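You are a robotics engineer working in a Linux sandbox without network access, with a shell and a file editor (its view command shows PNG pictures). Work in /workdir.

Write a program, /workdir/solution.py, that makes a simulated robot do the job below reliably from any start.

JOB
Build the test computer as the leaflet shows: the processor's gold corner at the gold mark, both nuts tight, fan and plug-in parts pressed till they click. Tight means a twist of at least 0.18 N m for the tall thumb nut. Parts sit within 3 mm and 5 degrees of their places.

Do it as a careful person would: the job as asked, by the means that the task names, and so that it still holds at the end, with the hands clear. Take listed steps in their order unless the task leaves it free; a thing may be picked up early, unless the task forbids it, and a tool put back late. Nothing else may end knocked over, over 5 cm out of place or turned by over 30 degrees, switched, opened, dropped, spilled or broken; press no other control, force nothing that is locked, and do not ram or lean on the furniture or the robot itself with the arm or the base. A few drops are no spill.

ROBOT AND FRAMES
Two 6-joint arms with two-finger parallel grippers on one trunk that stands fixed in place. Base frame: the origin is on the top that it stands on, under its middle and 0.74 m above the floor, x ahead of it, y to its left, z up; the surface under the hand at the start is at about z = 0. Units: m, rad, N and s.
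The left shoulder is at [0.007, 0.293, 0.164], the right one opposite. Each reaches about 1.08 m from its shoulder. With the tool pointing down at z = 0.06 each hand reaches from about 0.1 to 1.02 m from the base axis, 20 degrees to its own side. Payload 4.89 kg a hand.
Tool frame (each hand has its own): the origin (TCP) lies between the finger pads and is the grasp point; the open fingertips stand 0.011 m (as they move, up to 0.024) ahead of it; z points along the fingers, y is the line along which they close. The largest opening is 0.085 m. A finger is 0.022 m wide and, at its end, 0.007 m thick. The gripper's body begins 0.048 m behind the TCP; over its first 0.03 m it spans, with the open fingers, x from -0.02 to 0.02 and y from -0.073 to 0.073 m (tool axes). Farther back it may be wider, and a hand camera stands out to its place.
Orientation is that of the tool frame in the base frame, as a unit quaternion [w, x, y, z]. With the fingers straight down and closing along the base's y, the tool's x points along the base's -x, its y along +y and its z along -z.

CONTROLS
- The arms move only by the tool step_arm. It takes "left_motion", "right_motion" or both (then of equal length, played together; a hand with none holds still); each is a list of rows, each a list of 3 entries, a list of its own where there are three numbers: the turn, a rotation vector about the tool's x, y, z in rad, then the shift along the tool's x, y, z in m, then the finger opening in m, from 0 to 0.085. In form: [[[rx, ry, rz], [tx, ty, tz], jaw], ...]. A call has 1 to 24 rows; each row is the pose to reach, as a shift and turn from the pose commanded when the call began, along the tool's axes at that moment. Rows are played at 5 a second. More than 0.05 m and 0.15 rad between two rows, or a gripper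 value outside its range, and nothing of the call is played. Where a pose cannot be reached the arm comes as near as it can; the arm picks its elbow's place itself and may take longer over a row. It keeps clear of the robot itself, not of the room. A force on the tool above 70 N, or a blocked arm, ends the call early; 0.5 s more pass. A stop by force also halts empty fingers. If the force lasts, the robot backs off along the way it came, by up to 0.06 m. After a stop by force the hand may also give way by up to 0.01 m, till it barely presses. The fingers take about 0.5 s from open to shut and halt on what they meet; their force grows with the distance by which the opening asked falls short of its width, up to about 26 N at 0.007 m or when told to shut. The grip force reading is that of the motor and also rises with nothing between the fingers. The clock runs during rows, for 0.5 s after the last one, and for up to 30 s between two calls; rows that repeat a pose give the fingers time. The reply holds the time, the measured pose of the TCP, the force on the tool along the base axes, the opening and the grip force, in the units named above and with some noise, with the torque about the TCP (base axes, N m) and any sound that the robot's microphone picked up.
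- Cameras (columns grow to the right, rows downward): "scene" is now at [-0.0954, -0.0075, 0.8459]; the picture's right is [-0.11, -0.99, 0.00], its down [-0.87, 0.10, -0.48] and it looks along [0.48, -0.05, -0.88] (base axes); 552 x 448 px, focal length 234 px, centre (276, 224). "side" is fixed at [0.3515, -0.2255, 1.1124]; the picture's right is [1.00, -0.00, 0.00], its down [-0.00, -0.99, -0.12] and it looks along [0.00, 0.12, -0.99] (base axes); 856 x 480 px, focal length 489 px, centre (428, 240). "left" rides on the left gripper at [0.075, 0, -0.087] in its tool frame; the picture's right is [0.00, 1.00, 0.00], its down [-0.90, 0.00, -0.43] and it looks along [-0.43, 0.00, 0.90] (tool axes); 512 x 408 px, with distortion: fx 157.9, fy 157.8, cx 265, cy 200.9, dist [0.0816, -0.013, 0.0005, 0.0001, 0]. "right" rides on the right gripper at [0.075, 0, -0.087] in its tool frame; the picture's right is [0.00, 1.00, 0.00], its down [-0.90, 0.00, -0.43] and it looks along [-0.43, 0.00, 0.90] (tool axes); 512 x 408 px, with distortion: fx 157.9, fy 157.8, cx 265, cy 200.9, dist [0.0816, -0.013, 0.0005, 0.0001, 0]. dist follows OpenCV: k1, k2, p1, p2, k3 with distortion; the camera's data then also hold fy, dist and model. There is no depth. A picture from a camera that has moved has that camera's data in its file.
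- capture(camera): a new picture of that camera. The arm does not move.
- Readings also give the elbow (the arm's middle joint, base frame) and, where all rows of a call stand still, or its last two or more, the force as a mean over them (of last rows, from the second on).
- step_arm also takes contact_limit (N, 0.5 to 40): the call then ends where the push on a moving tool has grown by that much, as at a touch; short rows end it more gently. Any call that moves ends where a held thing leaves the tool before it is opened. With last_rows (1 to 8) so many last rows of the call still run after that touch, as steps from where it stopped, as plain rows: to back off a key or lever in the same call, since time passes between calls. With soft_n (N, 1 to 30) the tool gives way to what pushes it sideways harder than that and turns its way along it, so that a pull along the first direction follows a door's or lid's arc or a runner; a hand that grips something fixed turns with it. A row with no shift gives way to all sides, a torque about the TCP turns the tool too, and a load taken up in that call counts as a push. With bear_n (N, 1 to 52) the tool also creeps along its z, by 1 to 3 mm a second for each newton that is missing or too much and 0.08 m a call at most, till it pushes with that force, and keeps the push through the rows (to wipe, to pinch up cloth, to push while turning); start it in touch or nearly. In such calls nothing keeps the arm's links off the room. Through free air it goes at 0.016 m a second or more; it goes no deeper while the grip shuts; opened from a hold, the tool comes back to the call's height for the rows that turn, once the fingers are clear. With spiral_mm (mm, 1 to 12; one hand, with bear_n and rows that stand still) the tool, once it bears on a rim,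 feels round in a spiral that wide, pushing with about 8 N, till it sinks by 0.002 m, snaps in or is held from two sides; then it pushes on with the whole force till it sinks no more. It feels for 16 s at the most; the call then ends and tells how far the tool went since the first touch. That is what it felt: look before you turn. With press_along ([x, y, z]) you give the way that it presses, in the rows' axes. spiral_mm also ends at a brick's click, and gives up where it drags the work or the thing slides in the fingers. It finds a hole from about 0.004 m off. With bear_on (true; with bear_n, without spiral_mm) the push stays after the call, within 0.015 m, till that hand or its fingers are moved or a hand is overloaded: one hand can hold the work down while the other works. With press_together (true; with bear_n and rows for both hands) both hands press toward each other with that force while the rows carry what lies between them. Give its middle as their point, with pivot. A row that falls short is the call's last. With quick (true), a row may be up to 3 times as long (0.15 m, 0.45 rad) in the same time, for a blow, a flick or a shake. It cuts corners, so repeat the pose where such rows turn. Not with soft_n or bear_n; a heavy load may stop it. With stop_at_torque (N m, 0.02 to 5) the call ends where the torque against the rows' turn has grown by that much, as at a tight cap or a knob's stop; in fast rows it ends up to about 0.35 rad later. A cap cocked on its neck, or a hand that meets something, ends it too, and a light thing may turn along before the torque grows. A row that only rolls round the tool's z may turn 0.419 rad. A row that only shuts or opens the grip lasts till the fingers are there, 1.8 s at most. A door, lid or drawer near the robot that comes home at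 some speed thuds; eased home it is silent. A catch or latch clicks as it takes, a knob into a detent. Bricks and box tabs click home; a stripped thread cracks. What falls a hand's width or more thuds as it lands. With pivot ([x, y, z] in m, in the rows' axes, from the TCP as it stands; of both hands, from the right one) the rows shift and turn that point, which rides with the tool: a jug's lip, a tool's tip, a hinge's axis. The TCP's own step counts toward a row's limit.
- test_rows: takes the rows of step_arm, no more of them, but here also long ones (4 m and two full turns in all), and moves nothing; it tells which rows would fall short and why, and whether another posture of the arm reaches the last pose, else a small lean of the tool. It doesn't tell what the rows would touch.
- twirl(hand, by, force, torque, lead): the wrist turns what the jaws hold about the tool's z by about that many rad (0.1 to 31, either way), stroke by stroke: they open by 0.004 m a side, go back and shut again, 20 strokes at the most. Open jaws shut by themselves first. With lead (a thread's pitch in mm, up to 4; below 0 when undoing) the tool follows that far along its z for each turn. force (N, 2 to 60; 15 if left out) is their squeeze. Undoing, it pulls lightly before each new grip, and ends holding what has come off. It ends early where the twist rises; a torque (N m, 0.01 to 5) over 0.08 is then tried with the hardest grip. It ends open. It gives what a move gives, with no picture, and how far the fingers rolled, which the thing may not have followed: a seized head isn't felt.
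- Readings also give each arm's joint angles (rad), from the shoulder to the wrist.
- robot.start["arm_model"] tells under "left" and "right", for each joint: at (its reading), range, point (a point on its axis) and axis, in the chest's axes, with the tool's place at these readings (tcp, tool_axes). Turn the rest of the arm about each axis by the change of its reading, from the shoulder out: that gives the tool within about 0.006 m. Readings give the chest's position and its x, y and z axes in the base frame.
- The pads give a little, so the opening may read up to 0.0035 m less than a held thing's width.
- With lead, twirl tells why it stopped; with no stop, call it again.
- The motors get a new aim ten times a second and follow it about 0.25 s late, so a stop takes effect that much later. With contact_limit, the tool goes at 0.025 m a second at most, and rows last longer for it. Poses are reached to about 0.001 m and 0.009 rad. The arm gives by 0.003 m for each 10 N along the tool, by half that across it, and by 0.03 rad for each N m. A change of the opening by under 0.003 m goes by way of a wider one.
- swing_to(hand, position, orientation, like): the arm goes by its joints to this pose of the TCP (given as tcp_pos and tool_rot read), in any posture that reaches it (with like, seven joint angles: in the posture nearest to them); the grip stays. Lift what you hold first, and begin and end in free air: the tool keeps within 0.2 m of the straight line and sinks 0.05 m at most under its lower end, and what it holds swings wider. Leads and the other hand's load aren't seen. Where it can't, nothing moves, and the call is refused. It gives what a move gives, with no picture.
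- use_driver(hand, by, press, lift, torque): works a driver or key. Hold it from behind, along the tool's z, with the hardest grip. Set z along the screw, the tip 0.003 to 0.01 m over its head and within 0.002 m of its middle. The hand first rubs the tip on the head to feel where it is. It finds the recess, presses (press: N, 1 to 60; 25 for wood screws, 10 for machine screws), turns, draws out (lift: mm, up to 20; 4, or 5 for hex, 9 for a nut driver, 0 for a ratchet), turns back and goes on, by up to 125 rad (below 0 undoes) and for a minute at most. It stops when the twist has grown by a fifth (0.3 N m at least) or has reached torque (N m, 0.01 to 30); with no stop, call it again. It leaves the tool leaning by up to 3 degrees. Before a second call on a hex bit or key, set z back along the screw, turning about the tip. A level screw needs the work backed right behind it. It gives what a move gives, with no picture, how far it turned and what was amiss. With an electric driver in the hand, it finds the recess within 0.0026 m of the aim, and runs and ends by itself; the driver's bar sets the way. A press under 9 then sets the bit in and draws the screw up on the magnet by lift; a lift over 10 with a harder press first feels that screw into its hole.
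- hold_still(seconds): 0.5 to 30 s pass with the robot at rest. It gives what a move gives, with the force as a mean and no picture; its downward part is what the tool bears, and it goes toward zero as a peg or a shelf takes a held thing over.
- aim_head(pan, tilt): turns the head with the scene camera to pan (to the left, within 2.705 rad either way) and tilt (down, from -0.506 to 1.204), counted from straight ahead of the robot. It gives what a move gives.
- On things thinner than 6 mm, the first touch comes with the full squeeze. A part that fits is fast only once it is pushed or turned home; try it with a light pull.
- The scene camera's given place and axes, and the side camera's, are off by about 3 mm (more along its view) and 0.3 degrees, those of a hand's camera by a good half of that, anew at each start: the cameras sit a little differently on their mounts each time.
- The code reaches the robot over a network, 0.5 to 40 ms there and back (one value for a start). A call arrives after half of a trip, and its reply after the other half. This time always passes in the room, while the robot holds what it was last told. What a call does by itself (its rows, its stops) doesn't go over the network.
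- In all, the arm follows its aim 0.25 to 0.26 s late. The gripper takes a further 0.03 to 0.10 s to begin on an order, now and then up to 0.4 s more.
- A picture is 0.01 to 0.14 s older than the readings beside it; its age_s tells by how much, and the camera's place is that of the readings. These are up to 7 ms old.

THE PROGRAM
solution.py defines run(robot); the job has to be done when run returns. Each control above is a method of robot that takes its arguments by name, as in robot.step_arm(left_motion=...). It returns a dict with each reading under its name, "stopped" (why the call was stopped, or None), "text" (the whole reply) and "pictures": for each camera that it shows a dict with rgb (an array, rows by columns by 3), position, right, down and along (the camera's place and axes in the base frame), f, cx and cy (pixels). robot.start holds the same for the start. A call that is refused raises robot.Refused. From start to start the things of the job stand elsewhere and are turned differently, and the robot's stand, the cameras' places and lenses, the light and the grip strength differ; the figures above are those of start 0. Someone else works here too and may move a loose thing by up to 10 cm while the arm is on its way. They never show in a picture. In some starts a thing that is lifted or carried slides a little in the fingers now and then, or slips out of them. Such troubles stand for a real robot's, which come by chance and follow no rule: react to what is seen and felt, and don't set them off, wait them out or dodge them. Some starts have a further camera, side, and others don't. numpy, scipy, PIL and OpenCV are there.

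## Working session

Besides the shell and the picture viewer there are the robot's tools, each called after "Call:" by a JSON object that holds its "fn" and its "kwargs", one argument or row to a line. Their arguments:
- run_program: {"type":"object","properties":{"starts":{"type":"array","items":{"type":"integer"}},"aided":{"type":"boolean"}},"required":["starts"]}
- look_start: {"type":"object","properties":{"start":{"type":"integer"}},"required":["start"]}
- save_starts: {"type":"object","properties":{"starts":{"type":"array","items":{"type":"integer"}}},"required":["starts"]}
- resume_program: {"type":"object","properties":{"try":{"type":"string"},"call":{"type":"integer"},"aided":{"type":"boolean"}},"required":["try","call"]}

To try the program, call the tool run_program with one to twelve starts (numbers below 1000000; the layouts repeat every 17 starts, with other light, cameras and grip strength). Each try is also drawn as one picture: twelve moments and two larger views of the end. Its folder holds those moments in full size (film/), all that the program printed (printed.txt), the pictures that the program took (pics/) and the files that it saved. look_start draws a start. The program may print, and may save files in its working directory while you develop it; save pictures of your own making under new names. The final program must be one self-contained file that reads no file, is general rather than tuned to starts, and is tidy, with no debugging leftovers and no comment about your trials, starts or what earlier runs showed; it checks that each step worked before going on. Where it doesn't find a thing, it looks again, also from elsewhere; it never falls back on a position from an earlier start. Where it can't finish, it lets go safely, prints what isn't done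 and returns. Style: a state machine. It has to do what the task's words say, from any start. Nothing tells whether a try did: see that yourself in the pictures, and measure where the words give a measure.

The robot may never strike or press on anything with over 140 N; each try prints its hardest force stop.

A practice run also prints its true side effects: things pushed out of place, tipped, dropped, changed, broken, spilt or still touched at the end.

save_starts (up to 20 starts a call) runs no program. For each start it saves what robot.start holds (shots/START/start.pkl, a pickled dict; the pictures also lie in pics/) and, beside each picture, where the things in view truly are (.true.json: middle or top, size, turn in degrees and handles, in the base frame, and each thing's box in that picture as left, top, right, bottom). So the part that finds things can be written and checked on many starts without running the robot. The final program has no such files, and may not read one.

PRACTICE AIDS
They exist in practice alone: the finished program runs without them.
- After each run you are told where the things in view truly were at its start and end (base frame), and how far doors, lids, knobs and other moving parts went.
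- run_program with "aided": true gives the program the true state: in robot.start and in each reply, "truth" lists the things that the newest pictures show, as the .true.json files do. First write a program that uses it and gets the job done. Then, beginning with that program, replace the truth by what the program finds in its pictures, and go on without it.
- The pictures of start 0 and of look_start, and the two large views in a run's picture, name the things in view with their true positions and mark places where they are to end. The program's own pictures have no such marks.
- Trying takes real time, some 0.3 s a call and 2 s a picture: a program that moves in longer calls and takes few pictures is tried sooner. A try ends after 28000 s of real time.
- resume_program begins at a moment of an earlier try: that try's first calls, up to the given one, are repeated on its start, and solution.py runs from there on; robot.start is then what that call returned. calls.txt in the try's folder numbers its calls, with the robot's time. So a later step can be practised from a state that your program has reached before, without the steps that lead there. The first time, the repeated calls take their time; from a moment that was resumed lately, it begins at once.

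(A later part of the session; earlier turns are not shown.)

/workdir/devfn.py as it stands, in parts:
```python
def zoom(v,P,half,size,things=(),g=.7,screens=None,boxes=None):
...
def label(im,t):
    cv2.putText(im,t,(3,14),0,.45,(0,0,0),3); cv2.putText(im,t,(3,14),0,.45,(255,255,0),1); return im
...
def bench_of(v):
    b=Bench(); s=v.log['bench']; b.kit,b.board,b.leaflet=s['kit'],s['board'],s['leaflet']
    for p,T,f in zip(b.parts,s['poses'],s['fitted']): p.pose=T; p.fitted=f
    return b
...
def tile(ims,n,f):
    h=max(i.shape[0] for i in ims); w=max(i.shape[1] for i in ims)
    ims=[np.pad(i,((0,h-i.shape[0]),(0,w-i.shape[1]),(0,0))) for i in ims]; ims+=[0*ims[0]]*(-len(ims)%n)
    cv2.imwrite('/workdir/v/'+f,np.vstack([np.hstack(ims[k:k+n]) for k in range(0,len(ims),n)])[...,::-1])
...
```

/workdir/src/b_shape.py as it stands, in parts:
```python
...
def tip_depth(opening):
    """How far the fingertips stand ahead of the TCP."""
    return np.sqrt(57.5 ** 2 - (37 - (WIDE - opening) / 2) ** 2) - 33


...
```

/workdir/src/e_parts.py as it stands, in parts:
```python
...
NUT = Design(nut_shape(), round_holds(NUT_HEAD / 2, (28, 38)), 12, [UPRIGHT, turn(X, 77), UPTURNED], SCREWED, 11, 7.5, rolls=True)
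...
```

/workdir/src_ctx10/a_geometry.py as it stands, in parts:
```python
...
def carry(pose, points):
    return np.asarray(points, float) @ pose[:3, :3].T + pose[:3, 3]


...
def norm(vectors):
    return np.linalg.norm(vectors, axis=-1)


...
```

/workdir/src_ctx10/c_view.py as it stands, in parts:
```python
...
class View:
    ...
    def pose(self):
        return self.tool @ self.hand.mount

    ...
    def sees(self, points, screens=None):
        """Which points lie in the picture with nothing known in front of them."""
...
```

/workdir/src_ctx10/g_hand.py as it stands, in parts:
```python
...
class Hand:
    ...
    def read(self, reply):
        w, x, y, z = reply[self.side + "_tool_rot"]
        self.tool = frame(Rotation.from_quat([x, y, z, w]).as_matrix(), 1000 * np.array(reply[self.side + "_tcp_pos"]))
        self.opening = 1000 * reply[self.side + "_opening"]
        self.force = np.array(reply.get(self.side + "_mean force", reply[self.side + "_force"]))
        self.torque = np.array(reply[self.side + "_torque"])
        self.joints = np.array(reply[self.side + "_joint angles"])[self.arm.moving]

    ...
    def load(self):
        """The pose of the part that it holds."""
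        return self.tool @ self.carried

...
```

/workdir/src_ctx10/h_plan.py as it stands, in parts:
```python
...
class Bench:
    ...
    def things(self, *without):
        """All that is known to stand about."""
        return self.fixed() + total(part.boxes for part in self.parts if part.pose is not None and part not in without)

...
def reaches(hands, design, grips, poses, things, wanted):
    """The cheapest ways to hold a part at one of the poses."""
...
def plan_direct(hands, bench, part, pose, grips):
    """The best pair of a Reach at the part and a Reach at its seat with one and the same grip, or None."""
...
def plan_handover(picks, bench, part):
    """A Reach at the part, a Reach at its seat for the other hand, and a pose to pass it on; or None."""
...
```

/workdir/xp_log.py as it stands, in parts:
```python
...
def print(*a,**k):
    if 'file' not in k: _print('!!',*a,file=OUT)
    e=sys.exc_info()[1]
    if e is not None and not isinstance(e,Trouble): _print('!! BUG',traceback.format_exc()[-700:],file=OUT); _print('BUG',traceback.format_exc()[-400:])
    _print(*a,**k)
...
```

```bash
cd /workdir && cat dev.py devfn.py bm.py | head -120; awk '/^plan nut 1 #390/{f=1} f' runs/020_start4/detail.txt | grep -v measure | cut -c1-170 | head -120; grep -l "PASS" runs/*/detail.txt | tail -20
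```

```text
import glob,pickle,json,time,sys
exec(''.join(open(f).read() for f in sorted(glob.glob('/workdir/src/[a-z]_*.py'))))
from tools import grid,gam,save,truth
np.set_printoptions(precision=2,suppress=True,linewidth=170)
class Fake: pass
def rig_of(s):
    r=Fake(); r.start=pickle.load(open(f'/workdir/shots/{s%17}/start.pkl','rb')); return Rig(r)
exec(open('/workdir/devfn.py').read())
exec(open('/workdir/xp_truth.py').read())

def zoom(v,P,half,size,things=(),g=.7,screens=None,boxes=None):
    P=np.array(P,float); d=unit(P-v.eye); dist=norm(P-v.eye); up=v.pose[:3,1]
    r=unit(np.cross(up,d)); dn=np.cross(d,r)
    t=(np.arange(size)+.5)/size*2*half-half; U,V=np.meshgrid(t,t)
    im=gam(np.clip(v.sample(v.rgb,v.project(P+U[...,None]*r+V[...,None]*dn),cv2.INTER_CUBIC),0,255),g).copy()
    def put(Q,col):
        Q=Q-v.eye; s=dist/np.maximum(Q@d,1e-3)
        for a,b in zip((Q@r*s+half)/(2*half)*size,(Q@dn*s+half)/(2*half)*size):
            if 0<=a<size and 0<=b<size: im[int(b),int(a)]=col
    for sh,T in things:
        e=sh.edges_from(carry(inverse(T),v.eye)); e=e[v.sees(carry(T,e[:,:3]),screens)]
        for k in (-.3,-.15,0,.15,.3): put(carry(T,e[:,:3]+k*e[:,3:6]),(255,0,255))
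    if boxes is not None: put(wire(boxes),(255,255,0))
    return im
def label(im,t):
    cv2.putText(im,t,(3,14),0,.45,(0,0,0),3); cv2.putText(im,t,(3,14),0,.45,(255,255,0),1); return im
def wire(B,n=40):
    out=[]
    for T,h in zip(B.poses,B.halves):
        for k in range(3):
            for a,b in itertools.product((-1,1),repeat=2):
                p=np.zeros((n,3)); p[:,k]=np.linspace(-1,1,n); p[:,k-1]=a; p[:,k-2]=b; out.append(carry(T,p*h))
    return np.vstack(out)
def fitdims(views,make,x0,T,slack=2.,reaches=(2,1.5,1.2,1.2),screens=None):
    x=np.array(x0,float); slack=np.broadcast_to(slack,x.shape)
    for reach in reaches:
        sh=make(*x); D=[]
        for k in range(len(x)):
            for h in (1e-3,-1e-3):
                s2=make(*(x+h*np.eye(len(x))[k]))
                if s2.edges.shape==sh.edges.shape: break
            D.append((s2.edges[:,:3]-sh.edges[:,:3])/h)
        D=np.array(D); idx={tuple(p):i for i,p in enumerate(sh.edges[:,:3])}
        J=[];E=[];W=[]
        for n_,v in enumerate(views):
            Tv=T[n_] if isinstance(T,list) else T
            pts,found,nrm,ln,cl,off=match_edges(v,sh,Tv,reach,screens)
            if not len(pts): continue
            ii=[idx[tuple(p)] for p in pts]; p0=v.project(carry(Tv,pts))
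            J.append(np.array([((v.project(carry(Tv,pts+.01*d[ii]))-p0)*nrm).sum(1)/.01 for d in D]).T); E.append(-off); W.append(ln*cl)
        J,E,W=np.vstack(J),np.concatenate(E),np.concatenate(W); dx=0*x
        for wd in (reach,.5*reach,.35*reach,.3*reach):
            w=W/(1+((E+J@dx)/wd)**2)**2; N=J.T@(J*w[:,None])+np.diag(1/slack**2); dx=-np.linalg.solve(N,J.T@(E*w)+(x-x0)/slack**2)
        x=x+dx
    return x,float(np.round(np.median(abs(E+J@dx)),2))
def posed(sh,T):
    s=Shape(); s.boxes=sh.boxes.at(T); e=sh.edges.copy(); e[:,:3]=carry(T,e[:,:3])
    for k in (3,6,9): e[:,k:k+3]=e[:,k:k+3]@T[:3,:3].T
    s.edges=e; return s
def fitboth(views,make,x0,T0,slack=1.5,reaches=(3,2.5,2,1.5,1.2,1.2),ps=(3,3,3,5,5,5),screens=None):
    n=len(x0); x,e=fitdims(views,lambda *x: posed(make(*x[:n]),nudged(T0,x[n:])),list(x0)+[0]*6,SAME,np.r_[np.broadcast_to(slack,n),ps],reaches,screens)
    return x[:n],nudged(T0,x[n:]),e
def load(run):
    """views of a logged run, with the final calibration"""
    d=pickle.load(open(glob.glob(f'/workdir/runs/{run}/log.pkl')[0],'rb')); r=Fake(); r.start=d['start']; rig=Rig(r); V=[]
    for l in d['log']:
        for h in rig.hands:
            s=l['hands'][h.side]; h.tool=h.aim=s['tool']; h.opening=s['opening']; h.joints=s['joints']; h.mount=d['mounts'][h.side]
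        h=getattr(rig,l['side']); v=View(l['picture'],h,l['tool'],h.other.arm.links(h.other.joints)+h.arm.links(h.joints)[:4]); v.tag=l['tag']; v.log=l; V.append(v)
    for v in V[1::-1]: v.hand.white=v.grey()
    return V,rig,d
def bench_of(v):
    b=Bench(); s=v.log['bench']; b.kit,b.board,b.leaflet=s['kit'],s['board'],s['leaflet']
    for p,T,f in zip(b.parts,s['poses'],s['fitted']): p.pose=T; p.fitted=f
    return b
PAL=np.array([(0,200,0),(255,0,0),(0,0,255),(0,255,255),(255,128,0),(255,255,0),(255,150,200),(90,110,160),(200,200,200),(0,0,0)],np.float32)
def feat(v,blur=.9):
    g=v.grain(blur); hsv=np.dstack([(np.angle(g)%(2*np.pi))/2/np.pi*180,np.full(g.shape,255),abs(g)*255]).astype(np.uint8)
    return np.hstack([v.rgb.astype(np.uint8),(v.colours[...,:10].astype(np.float32)@PAL).astype(np.uint8),cv2.cvtColor(hsv,cv2.COLOR_HSV2RGB)])
def bestview(W,P,k=0): return sorted([v for v in W if v.sees(np.array([P]))[0]] or W,key=lambda v:norm(v.eye-P))[k]
def rect(v,T,o,u,w,us,ws,s=5,step=10):
    U,W=np.meshgrid(np.arange(us[0],us[1],1/s),np.arange(ws[1],ws[0],-1/s))
    P=np.array(o,float)+U[...,None]*np.array(u)+W[...,None]*np.array(w)
    im=gam(np.clip(v.sample(v.rgb,v.project(carry(T,P)),cv2.INTER_CUBIC),0,255),.7).copy()
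    for a in range(int(np.ceil(us[0]/step))*step,int(us[1]),step):
        for b in range(int(np.ceil(ws[0]/step))*step,int(ws[1]),step):
            cv2.circle(im,(int((a-us[0])*s),int((ws[1]-b)*s)),2 if a==0 or b==0 else 1,(255,255,0),-1)
    return im
def pose_in(v,name):
    b=bench_of(v); p=next(p for p in b.parts if p.name==name)
    h=[s for s in v.log['hands'].values() if s['part']==name]
    return p,(h[0]['tool']@h[0]['carried'] if h else p.pose)
def tile(ims,n,f):
    h=max(i.shape[0] for i in ims); w=max(i.shape[1] for i in ims)
    ims=[np.pad(i,((0,h-i.shape[0]),(0,w-i.shape[1]),(0,0))) for i in ims]; ims+=[0*ims[0]]*(-len(ims)%n)
    cv2.imwrite('/workdir/v/'+f,np.vstack([np.hstack(ims[k:k+n]) for k in range(0,len(ims),n)])[...,::-1])
def dimfit(groups,make,x0,slack=1.5,reaches=(3,2,1.5,1.2,1.2)):
    """groups: (views,pose,pose slack,screens). Joint fit of the dimensions and each group's pose."""
    x=np.array(x0,float); n=len(x); T=[g[1] for g in groups]
    for reach in reaches:
        sh=make(*x); D=[]
        for k in range(n):
            for h in (1e-3,-1e-3):
                s2=make(*(x+h*np.eye(n)[k]))
                if s2.edges.shape==sh.edges.shape: break
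            D.append((s2.edges[:,:3]-sh.edges[:,:3])/h)
        D=np.array(D); idx={tuple(p):i for i,p in enumerate(sh.edges[:,:3])}; J=[];C=[];P=[];Ln=[]; m=n+6*len(groups)
        for gi,(views,_,ps,scr) in enumerate(groups):
            for v in views:
                pts,pix,nrm,ln,cl,pl=trace(v,sh,T[gi],reach,scr)
                if not len(pts): continue
                ii=[idx[tuple(p)] for p in pts]; j=np.zeros((len(pts),m))
                for k in range(n): j[:,k]=((v.project(carry(T[gi],pts+.01*D[k][ii]))-pix)*nrm).sum(1)/.01
                for k in range(6): j[:,n+6*gi+k]=((v.project(carry(T[gi]@twist(.01*np.eye(6)[k]),pts))-pix)*nrm).sum(1)/.01
                J.append(j);C.append(cl);P.append(pl);Ln.append(ln)
        J,C,P,Ln=map(np.concatenate,(J,C,P,Ln)); S=np.r_[np.broadcast_to(slack,n),np.concatenate([g[2] for g in groups])]; d=np.zeros(m)
        for w in (1.5,1.,.7,.5):
            e=P-(J@d)[:,None]; ne=np.arange(len(P)),np.argmax(C*np.exp(-.5*(e/max(1.2,reach/2))**2),1); W=Ln*C[ne]/(1+(e[ne]/w)**2)**2
            d=np.linalg.solve(J.T@(J*W[:,None])+np.diag(1/S**2),J.T@(P[ne]*W))
        x+=d[:n]; T=[t@twist(d[n+6*g:n+6*g+6]) for g,t in enumerate(T)]
plan nut 1 #390 t614 real716
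    l w25 o41 c5.3+2.8 tip[ 0.  0. 36.] z[0. 0. 1.] y[0. 1. 0.] -> - 
approach nut 1 #390 t614 real731
grasp nut 1 #392 t631 real738
!! nut 1: it has slipped in the fingers, or out of them
recover nut 1 #397 t639 real744
set_down nut 1 #398 t640 real745
     #399 l t641 [393.6 253.7  60.5] F [ 3.8 -1.5  6.4]  o11.0 
     #400 l t642 [392.5 253.7  60. ] F [ 0.1 -0.6  1.1]  o11.0 ["stopped in row 2 (left hand): the force on the tool changed by as much as was asked; the commanded pose n
inspect nut 1 #402 t644 real749
    cred 0.75 doubt 0.00 [392.7 253.3  26.5] tilt 180  e-t[ 0.7 -0.7 -0.5] y67 t180
judge nut 1 #407 t649 real754
plan nut 1 #407 t649 real754
    l w25 o41 c5.3+3.0 tip[ 0.  0. 36.] z[0. 0. 1.] y[0.3 1.  0. ] -> - 
approach nut 1 #407 t649 real767
grasp nut 1 #410 t666 real775
set_down nut 1 #417 t676 real782
     #419 l t680 [391.4 252.4  33.7] F [-0.6 -0.2  0.5]  o24.7 ["stopped in row 9 (left hand): the force on the tool changed by as much as was asked; the commanded pose n
inspect nut 1 #421 t683 real787
    cred 0.87 doubt 0.00 [391.7 252.8  26.3] tilt 180  e-t[-0.3 -0.2 -0.7] y89 t180
judge nut 1 #425 t687 real792
plan nut 1 #425 t687 real792
    l w25 o41 c5.3+3.3 tip[ 0.  0. 36.] z[0. 0. 1.] y[-0.7  0.7  0. ] -> - 
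approach nut 1 #425 t687 real806
grasp nut 1 #427 t704 real814
set_down nut 1 #432 t712 real819
     #434 l t716 [390.7 252.6  33.5] F [-0.8 -0.9 -0.5]  o24.6 ["stopped in row 8 (left hand): the force on the tool changed by as much as was asked; the commanded pose n
inspect nut 1 #436 t719 real824
    cred 0.60 doubt 0.00 [391.2 252.3  26.6] tilt 180  e-t[ 0.2  0.3 -0.4] y57 t180
find nut 1 #440 t722 real829
    guesses nut 1 [454. 108.  20.] [453. 126.  29.]
inspect nut 1 #448 t732 real840
    cred 0.43 doubt 0.00 [456.  115.5  21.2] tilt 90 
find nut 1 #453 t741 real847
inspect nut 1 #453 t741 real847
    cred 0.35 doubt 0.00 [456.2 104.7  22.5] tilt 91 
find nut 1 #458 t745 real852
    guesses nut 1 [451.  50.  19.] [200. 385.  20.] [ 432. -356.   29.]
inspect nut 1 #485 t773 real883
    cred 0.27 doubt 0.00 [451.2  51.5  18.7] tilt 75 
find nut 1 #491 t789 real893
inspect nut 1 #491 t789 real893
    cred 0.20 doubt 0.00 [195.4 374.9  28.4] tilt 158 
find nut 1 #496 t795 real899
inspect nut 1 #496 t795 real899
    cred 0.27 doubt 0.00 [ 436.8 -341.7   17. ] tilt 77 
find nut 1 #503 t802 real906
    guesses nut 1 [456. 157.  21.] [455. -16.  22.] [456.  90.  21.] [456. 206.  20.] [ 201. -325.   22.]
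inspect nut 1 #531 t840 real939
    cred 0.15 doubt 0.00 [451.8 159.2  17.9] tilt 74 
find nut 1 #536 t851 real946
inspect nut 1 #536 t851 real946
    cred 0.29 doubt 0.00 [451.3 -29.4  20.4] tilt 77 
find nut 1 #541 t860 real954
inspect nut 1 #541 t860 real954
    cred 0.29 doubt 0.00 [451.6  98.6  17.8] tilt 76 
find nut 1 #547 t869 real961
    guesses nut 1 [450.   6.  20.] [391. 252.  27.] [451. -61.  21.] [ 280. -145.   19.] [ 260. -144.   23.]
inspect nut 1 #571 t896 real987
    cred 0.25 doubt 0.00 [451.    9.4  20. ] tilt 74 
find nut 1 #577 t912 real996
inspect nut 1 #577 t912 real996
    cred 0.76 doubt 0.00 [391.1 252.1  26.5] tilt 180  e-t[ 0.1  0.1 -0.5] y57 t180
judge nut 1 #582 t919 real1001
plan nut 1 #582 t919 real1001
    l w25 o41 c5.3+3.0 tip[ 0.  0. 36.] z[0. 0. 1.] y[-0.7  0.7  0. ] -> - 
approach nut 1 #582 t919 real1017
grasp nut 1 #584 t939 real1025
set_down nut 1 #591 t949 real1030
     #593 l t954 [422.5 248.1  32. ] F [ 0.8 -0.7  0.2]  o25.4 ["stopped in row 9 (left hand): the force on the tool changed by as much as was asked; the commanded pose n
inspect nut 1 #595 t956 real1036
    cred 0.80 doubt 0.00 [422.1 248.5  26.5] tilt 180  e-t[ 0.1 -0.5 -0.5] y22 t180
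judge nut 1 #599 t959 real1040
plan nut 1 #599 t959 real1040
    l w25 o41 c5.3+3.0 tip[ 0.  0. 36.] z[0. 0. 1.] y[-0.3  1.   0. ] -> - 
approach nut 1 #599 t959 real1060
grasp nut 1 #601 t982 real1068
set_down nut 1 #605 t988 real1072
     #607 l t992 [422.1 248.2  31.9] F [ 0.4 -0.5  1.1]  o24.9 ["stopped in row 8 (left hand): the force on the tool changed by as much as was asked; the commanded pose n
inspect nut 1 #609 t994 real1076
    cred 0.96 doubt 0.00 [422.2 248.1  26.3] tilt 180  e-t[ 0.2  0.1 -0.7] y21 t180
judge nut 1 #613 t997 real1081
plan nut 1 #613 t997 real1081
    l w25 o41 c5.3+3.2 tip[ 0.  0. 36.] z[0. 0. 1.] y[-0.3  1.   0. ] -> - 
approach nut 1 #613 t997 real1101
grasp nut 1 #615 t1020 real1109
set_down nut 1 #620 t1028 real1112
     #622 l t1031 [421.9 248.6  33.1] F [-0.1  0.5  0.5]  o25.1 ["stopped in row 8 (left hand): the force on the tool changed by as much as was asked; the commanded pose 
inspect nut 1 #624 t1034 real1117
    cred 0.81 doubt 0.00 [421.5 248.4  26.9] tilt 180  e-t[-0.5 -0.6 -0.1] y22 t180
judge nut 1 #628 t1036 real1120
plan nut 1 #628 t1036 real1120
    l w25 o41 c5.3+2.5 tip[ 0.  0. 36.] z[0. 0. 1.] y[-0.3  1.   0. ] -> - 
approach nut 1 #628 t1036 real1138
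grasp nut 1 #630 t1056 real1145
set_down nut 1 #635 t1064 real1148
     #637 l t1067 [421.2 248.8  34. ] F [ 0.8 -0.2 -0.5]  o25.2 ["stopped in row 8 (left hand): the force on the tool changed by as much as was asked; the commanded pose 
inspect nut 1 #639 t1070 real1152
    cred 0.81 doubt 0.00 [422.3 248.3  26.7] tilt 180  e-t[ 0.3  0.3 -0.3] y21 t180
judge nut 1 #643 t1072 real1156
plan nut 1 #643 t1072 real1156
    l w25 o41 c5.3+2.8 tip[ 0.  0. 36.] z[0. 0. 1.] y[-0.3  1.   0. ] -> - 
approach nut 1 #643 t1072 real1175
grasp nut 1 #645 t1094 real1183
set_down nut 1 #650 t1102 real1187
     #652 l t1105 [391.1 253.3  33.4] F [0.  0.3 0. ]  o25.2 ["stopped in row 8 (left hand): the force on the tool changed by as much as was asked; the commanded pose now
inspect nut 1 #654 t1108 real1192
    cred 0.96 doubt 0.00 [391.1 253.3  26.4] tilt 180  e-t[ 0.1  0.3 -0.6] y22 t180
judge nut 1 #658 t1110 real1196
plan nut 1 #658 t1110 real1196
    l w25 o41 c5.3+3.1 tip[ 0.  0. 36.] z[0. 0. 1.] y[0. 1. 0.] -> - 
approach nut 1 #658 t1110 real1214
grasp nut 1 #660 t1130 real1222
!! nut 1: it has slipped in the fingers, or out of them
recover nut 1 #666 t1139 real1228
set_down nut 1 #667 t1140 real1229
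     #668 l t1141 [390.9 253.7  63. ] F [-2.6  0.6  8.8]  o11.7 
     #669 l t1142 [390.9 253.7  63. ] F [ 0.3 -0.1  1. ]  o11.7 ["stopped in row 2 (left hand): the force on the tool changed by as much as was asked; the commanded pose 
inspect nut 1 #671 t1145 real1233
    cred 0.82 doubt 0.00 [391.3 253.5  26.8] tilt 180  e-t[ 0.3 -0.5 -0.2] y14 t180
runs/012_start13/detail.txt
runs/012_start6/detail.txt
runs/013_start10/detail.txt
runs/013_start13/detail.txt
runs/013_start2/detail.txt
runs/013_start6/detail.txt
runs/017_start10/detail.txt
runs/017_start13/detail.txt
runs/017_start6/detail.txt
runs/018_start10/detail.txt
runs/018_start13/detail.txt
runs/018_start2/detail.txt
runs/018_start6/detail.txt
runs/019_start1/detail.txt
runs/019_start3/detail.txt
runs/019_start4/detail.txt
runs/019_start8/detail.txt
runs/020_start1/detail.txt
runs/020_start12/detail.txt
runs/020_start9/detail.txt
```

```bash
cd /workdir && grep -h -A1 "^plan nut" runs/*/detail.txt | grep -v "^plan\|^--" | cut -c1-170 | sed 's/y\[[^]]*\]//g; s/c[0-9.]*+[0-9.]*//g' | sort | uniq -c | sort -rn | head -20; python3 - <<'E'
import pickle
T=pickle.load(open('/workdir/truths.pkl','rb'))
for k in range(17):
    t=T[k]
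    print(k,[ (x['name'][:8],x['tilt']) for x in (t if isinstance(t,list) else t.values()) if x['tilt']>5 and x['name']!='leaflet'])
E
```

```text
     20     l w25 o41  tip[ 0.  0. 26.] z[ 0.  0. -1.]  -> l w25 o41  tip[ 0.  0. 26.] z[ 0.  0. -1.]  
     12     l w25 o41  tip[ 0.  0. 36.] z[0. 0. 1.]  -> - 
      8     l w25 o41  tip[-1. -5. 24.] z[-0.3 -1.  -0. ]  -> r w25 o41  tip[-0.  0. 26.] z[-0.  0. -1.]  PASS
      5     l w25 o41  tip[-0.  0. 26.] z[-0.  0. -1.]  -> l w25 o41  tip[-0.  0. 26.] z[-0.  0. -1.]  
      2     r w25 o41  tip[ 0.  0. 26.] z[ 0.  0. -1.]  -> r w25 o41  tip[ 0.  0. 26.] z[ 0.  0. -1.]  
      1     r w25 o41  tip[-0.  0. 26.] z[-0.  0. -1.]  -> r w25 o41  tip[-0.  0. 26.] z[-0.  0. -1.]  
      1     l w25 o41  tip[-3. -4. 42.] z[-0.5 -0.9 -0. ]  -> r w25 o41  tip[-0.  0. 26.] z[-0.  0. -1.]  PASS
      1     l w25 o41  tip[-1. -5. 33.] z[-0.3 -1.  -0. ]  -> r w25 o41  tip[-0.  0. 26.] z[-0.  0. -1.]  PASS
      1     l w25 o41  tip[-0. -6. 35.] z[-0.  -0.9  0.3]  -> r w25 o41  tip[ 0.  0. 26.] z[ 0.  0. -1.]  PASS
      1     l w25 o41  tip[-0. -1. 43.] z[-0.  -0.9  0.3]  -> r w25 o41  tip[ 0.  0. 26.] z[ 0.  0. -1.]  PASS
      1     l w25 o41  tip[ 0.  0. 33.] z[-0.2 -0.7 -0.7]  -> l w25 o41  tip[ 0.  0. 33.] z[-0.2 -0.7 -0.7]  
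      1     l w25 o41  tip[ 0.  0. 33.] z[-0.  -0.7 -0.7]  -> l w25 o41  tip[ 0.  0. 33.] z[-0.  -0.7 -0.7]  
0 [('cooling ', 13), ('network ', 90), ('buzzer', 91)]
1 [('network ', 90), ('buzzer', 91)]
2 [('cooling ', 15), ('network ', 90), ('buzzer', 91)]
3 [('cooling ', 13), ('network ', 94), ('buzzer', 91)]
4 [('backup b', 9), ('network ', 90), ('buzzer', 91)]
5 [('finned c', 6), ('cooling ', 23), ('network ', 88), ('buzzer', 91)]
6 [('finned c', 11), ('backup b', 90), ('cooling ', 23), ('network ', 90), ('buzzer', 180)]
7 [('cooling ', 9), ('network ', 105), ('buzzer', 91)]
8 [('cooling ', 8), ('network ', 90), ('buzzer', 91)]
9 [('network ', 89), ('buzzer', 91)]
10 [('cooling ', 10), ('network ', 48), ('buzzer', 91)]
11 [('cooling ', 22), ('network ', 90), ('buzzer', 91)]
12 [('backup b', 7), ('cooling ', 9), ('network ', 90), ('buzzer', 91)]
13 [('finned c', 10), ('network ', 90), ('buzzer', 91)]
14 [('finned c', 10), ('backup b', 14), ('cooling ', 16), ('network ', 90), ('buzzer', 91)]
15 [('finned c', 6), ('cooling ', 9), ('network ', 92), ('buzzer', 91)]
16 [('backup b', 8), ('cooling ', 14), ('network ', 90), ('buzzer', 91)]
```

```bash
cd /workdir && cat > a1.py <<'E'
exec(open('/workdir/dev.py').read())
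V,rig,d=load('020_start4')
ims=[]
for v in V:
    if v.tag.startswith('survey') and v.hand.side=='left' and v.sees(np.array([[309,275,27.]]))[0] and norm(v.eye-(309,275,27))<230: ims.append(label(zoom(v,(309,275,27),50,300),v.tag))
ims=ims[:3]
W=[v for v in V if v.tag=='inspect nut 1']
for v in W[2:4]: ims.append(label(zoom(v,(375,301,27),50,300),v.tag))
for v in W[6:8]: ims.append(label(zoom(v,(422,247,27),50,300),v.tag))
tile(ims,4,'a.png')
for v in V[:24]:
    print(v.tag,[(np.round(t['centre'],3).tolist(),t['tilt']) for t in v.log['truth'] or [] if 'tall' in t['name']])
E
python3 a1.py
```

```text
survey  [([0.389, 0.188, 0.027], 0), ([0.309, 0.275, 0.027], 0)]
survey  [([0.389, 0.188, 0.027], 0), ([0.309, 0.275, 0.027], 0)]
survey  [([0.389, 0.188, 0.027], 0), ([0.309, 0.275, 0.027], 0)]
survey  [([0.389, 0.188, 0.027], 0), ([0.309, 0.275, 0.027], 0)]
survey  [([0.389, 0.188, 0.027], 0), ([0.309, 0.275, 0.027], 0)]
survey  [([0.389, 0.188, 0.027], 0), ([0.309, 0.275, 0.027], 0)]
survey  [([0.389, 0.188, 0.027], 0), ([0.309, 0.275, 0.027], 0)]
survey  [([0.389, 0.188, 0.027], 0), ([0.309, 0.275, 0.027], 0)]
survey  [([0.389, 0.188, 0.027], 0), ([0.309, 0.275, 0.027], 0)]
survey  [([0.389, 0.188, 0.027], 0), ([0.309, 0.275, 0.027], 0)]
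survey  [([0.389, 0.188, 0.027], 0), ([0.309, 0.275, 0.027], 0)]
survey  [([0.389, 0.188, 0.027], 0), ([0.309, 0.275, 0.027], 0)]
survey  [([0.389, 0.188, 0.027], 0), ([0.309, 0.275, 0.027], 0)]
survey  [([0.389, 0.188, 0.027], 0), ([0.309, 0.275, 0.027], 0)]
survey  [([0.389, 0.188, 0.027], 0), ([0.309, 0.275, 0.027], 0)]
survey  [([0.389, 0.188, 0.027], 0), ([0.309, 0.275, 0.027], 0)]
survey  [([0.389, 0.188, 0.027], 0), ([0.309, 0.275, 0.027], 0)]
survey  [([0.389, 0.188, 0.027], 0), ([0.309, 0.275, 0.027], 0)]
inspect processor [([0.389, 0.188, 0.027], 0), ([0.366, 0.303, 0.029], 167)]
inspect processor [([0.389, 0.188, 0.027], 0), ([0.375, 0.301, 0.027], 180)]
approach processor [([0.389, 0.188, 0.027], 0), ([0.375, 0.301, 0.027], 180)]
aim processor [([0.389, 0.188, 0.027], 0), ([0.375, 0.301, 0.027], 180)]
aim processor [([0.389, 0.188, 0.027], 0), ([0.375, 0.301, 0.027], 180)]
check processor [([0.389, 0.188, 0.027], 0), ([0.375, 0.301, 0.027], 180)]
```

View /workdir/v/a.png

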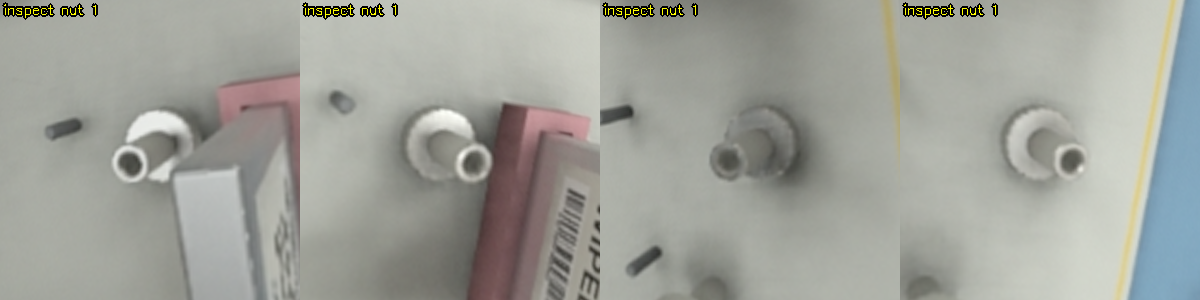

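```bash
cd /workdir && cat > a2.py <<'E'
exec(open('/workdir/dev.py').read())
V,rig,d=load('020_start4')
def desc(w):
    if w is None: return '-'
    g=w.grip; return '%s w%.0f o%.0f c%.1f+%.1f tip%s z%s y%s'%(w.hand.side[0],g.width,w.opening,g.cost,w.cost,carry(g.pose,[0,0,tip_depth(g.width)]).round(0),g.pose[:3,2].round(1),g.pose[:3,1].round(1))
print(len(NUT.grips))
for v in [v for v in V if v.tag=='approach nut 1'][:12:2]:
    b=bench_of(v); p=b.parts[3]; t=time.time()
    direct,c=plan_direct(rig.hands,b,p,p.pose,NUT.grips); t1=time.time()
    picks=reaches(rig.hands,NUT,NUT.grips,[p.pose],b.things(p),150); t2=time.time()
    r,c=plan_handover(picks,b,p)
    print(p.middle,direct,len(picks),'%.1f %.1f %.1f'%(t1-t,t2-t1,time.time()-t2),c, r and (desc(r[0]),desc(r[1]),r[2][:3,3],r[2][:3,2]))
    if not r:
        import collections
        print(collections.Counter((w.hand.side,w.grip.width,round(w.grip.pose[2,2],1),round(carry(w.grip.pose,[0,0,tip_depth(w.grip.width)])[2])) for w in picks))
E
OMP_NUM_THREADS=1 python3 a2.py
```

```text
2592
[375.24 301.4   27.07] None 104 0.0 1.4 8.6 inf None
Counter({('left', np.float64(25.4), np.float64(0.9), 34): 14, ('left', np.float64(25.4), np.float64(0.9), 32): 14, ('left', np.float64(25.4), np.float64(0.9), 31): 14, ('right', np.float64(25.4), np.float64(0.9), 34): 10, ('right', np.float64(25.4), np.float64(0.9), 32): 10, ('right', np.float64(25.4), np.float64(0.9), 31): 10, ('left', np.float64(25.4), np.float64(1.0), 36): 8, ('left', np.float64(25.4), np.float64(1.0), 34): 8, ('left', np.float64(25.4), np.float64(1.0), 32): 8, ('left', np.float64(25.4), np.float64(1.0), 30): 8})
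[422.   247.    26.61] None 204 0.0 1.8 20.2 inf None
Counter({('left', np.float64(25.4), np.float64(0.9), 32): 38, ('right', np.float64(25.4), np.float64(0.9), 32): 28, ('left', np.float64(25.4), np.float64(1.0), 36): 23, ('left', np.float64(25.4), np.float64(1.0), 34): 23, ('right', np.float64(25.4), np.float64(1.0), 36): 23, ('right', np.float64(25.4), np.float64(1.0), 34): 23, ('left', np.float64(25.4), np.float64(1.0), 32): 23, ('right', np.float64(25.4), np.float64(1.0), 32): 23})
[392.67 253.33  26.48] None 204 0.0 2.2 15.4 inf None
Counter({('right', np.float64(25.4), np.float64(1.0), 36): 18, ('right', np.float64(25.4), np.float64(1.0), 34): 18, ('right', np.float64(25.4), np.float64(1.0), 32): 18, ('left', np.float64(25.4), np.float64(0.9), 31): 18, ('right', np.float64(25.4), np.float64(1.0), 30): 18, ('left', np.float64(25.4), np.float64(1.0), 36): 17, ('left', np.float64(25.4), np.float64(1.0), 34): 17, ('left', np.float64(25.4), np.float64(1.0), 32): 17, ('left', np.float64(25.4), np.float64(1.0), 30): 17, ('left', np.float64(25.4), np.float64(0.9), 32): 16, ('right', np.float64(25.4), np.float64(0.9), 31): 16, ('right', np.float64(25.4), np.float64(0.9), 32): 14})
[391.14 252.12  26.47] None 208 0.0 2.3 15.0 inf None
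Counter({('right', np.float64(25.4), np.float64(1.0), 36): 18, ('right', np.float64(25.4), np.float64(1.0), 34): 18, ('right', np.float64(25.4), np.float64(1.0), 32): 18, ('right', np.float64(25.4), np.float64(0.9), 32): 18, ('right', np.float64(25.4), np.float64(1.0), 30): 18, ('right', np.float64(25.4), np.float64(0.9), 31): 18, ('left', np.float64(25.4), np.float64(1.0), 36): 17, ('left', np.float64(25.4), np.float64(1.0), 34): 17, ('left', np.float64(25.4), np.float64(1.0), 32): 17, ('left', np.float64(25.4), np.float64(1.0), 30): 17, ('left', np.float64(25.4), np.float64(0.9), 32): 16, ('left', np.float64(25.4), np.float64(0.9), 31): 16})
[422.24 248.11  26.33] None 194 0.0 1.9 19.0 inf None
Counter({('left', np.float64(25.4), np.float64(0.9), 32): 36, ('right', np.float64(25.4), np.float64(0.9), 32): 26, ('left', np.float64(25.4), np.float64(1.0), 36): 22, ('left', np.float64(25.4), np.float64(1.0), 34): 22, ('right', np.float64(25.4), np.float64(1.0), 36): 22, ('right', np.float64(25.4), np.float64(1.0), 34): 22, ('left', np.float64(25.4), np.float64(1.0), 32): 22, ('right', np.float64(25.4), np.float64(1.0), 32): 22})
[422.32 248.28  26.7 ] None 194 0.0 2.0 18.5 inf None
Counter({('left', np.float64(25.4), np.float64(0.9), 32): 36, ('right', np.float64(25.4), np.float64(0.9), 32): 26, ('left', np.float64(25.4), np.float64(1.0), 36): 22, ('left', np.float64(25.4), np.float64(1.0), 34): 22, ('right', np.float64(25.4), np.float64(1.0), 36): 22, ('right', np.float64(25.4), np.float64(1.0), 34): 22, ('left', np.float64(25.4), np.float64(1.0), 32): 22, ('right', np.float64(25.4), np.float64(1.0), 32): 22})
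```

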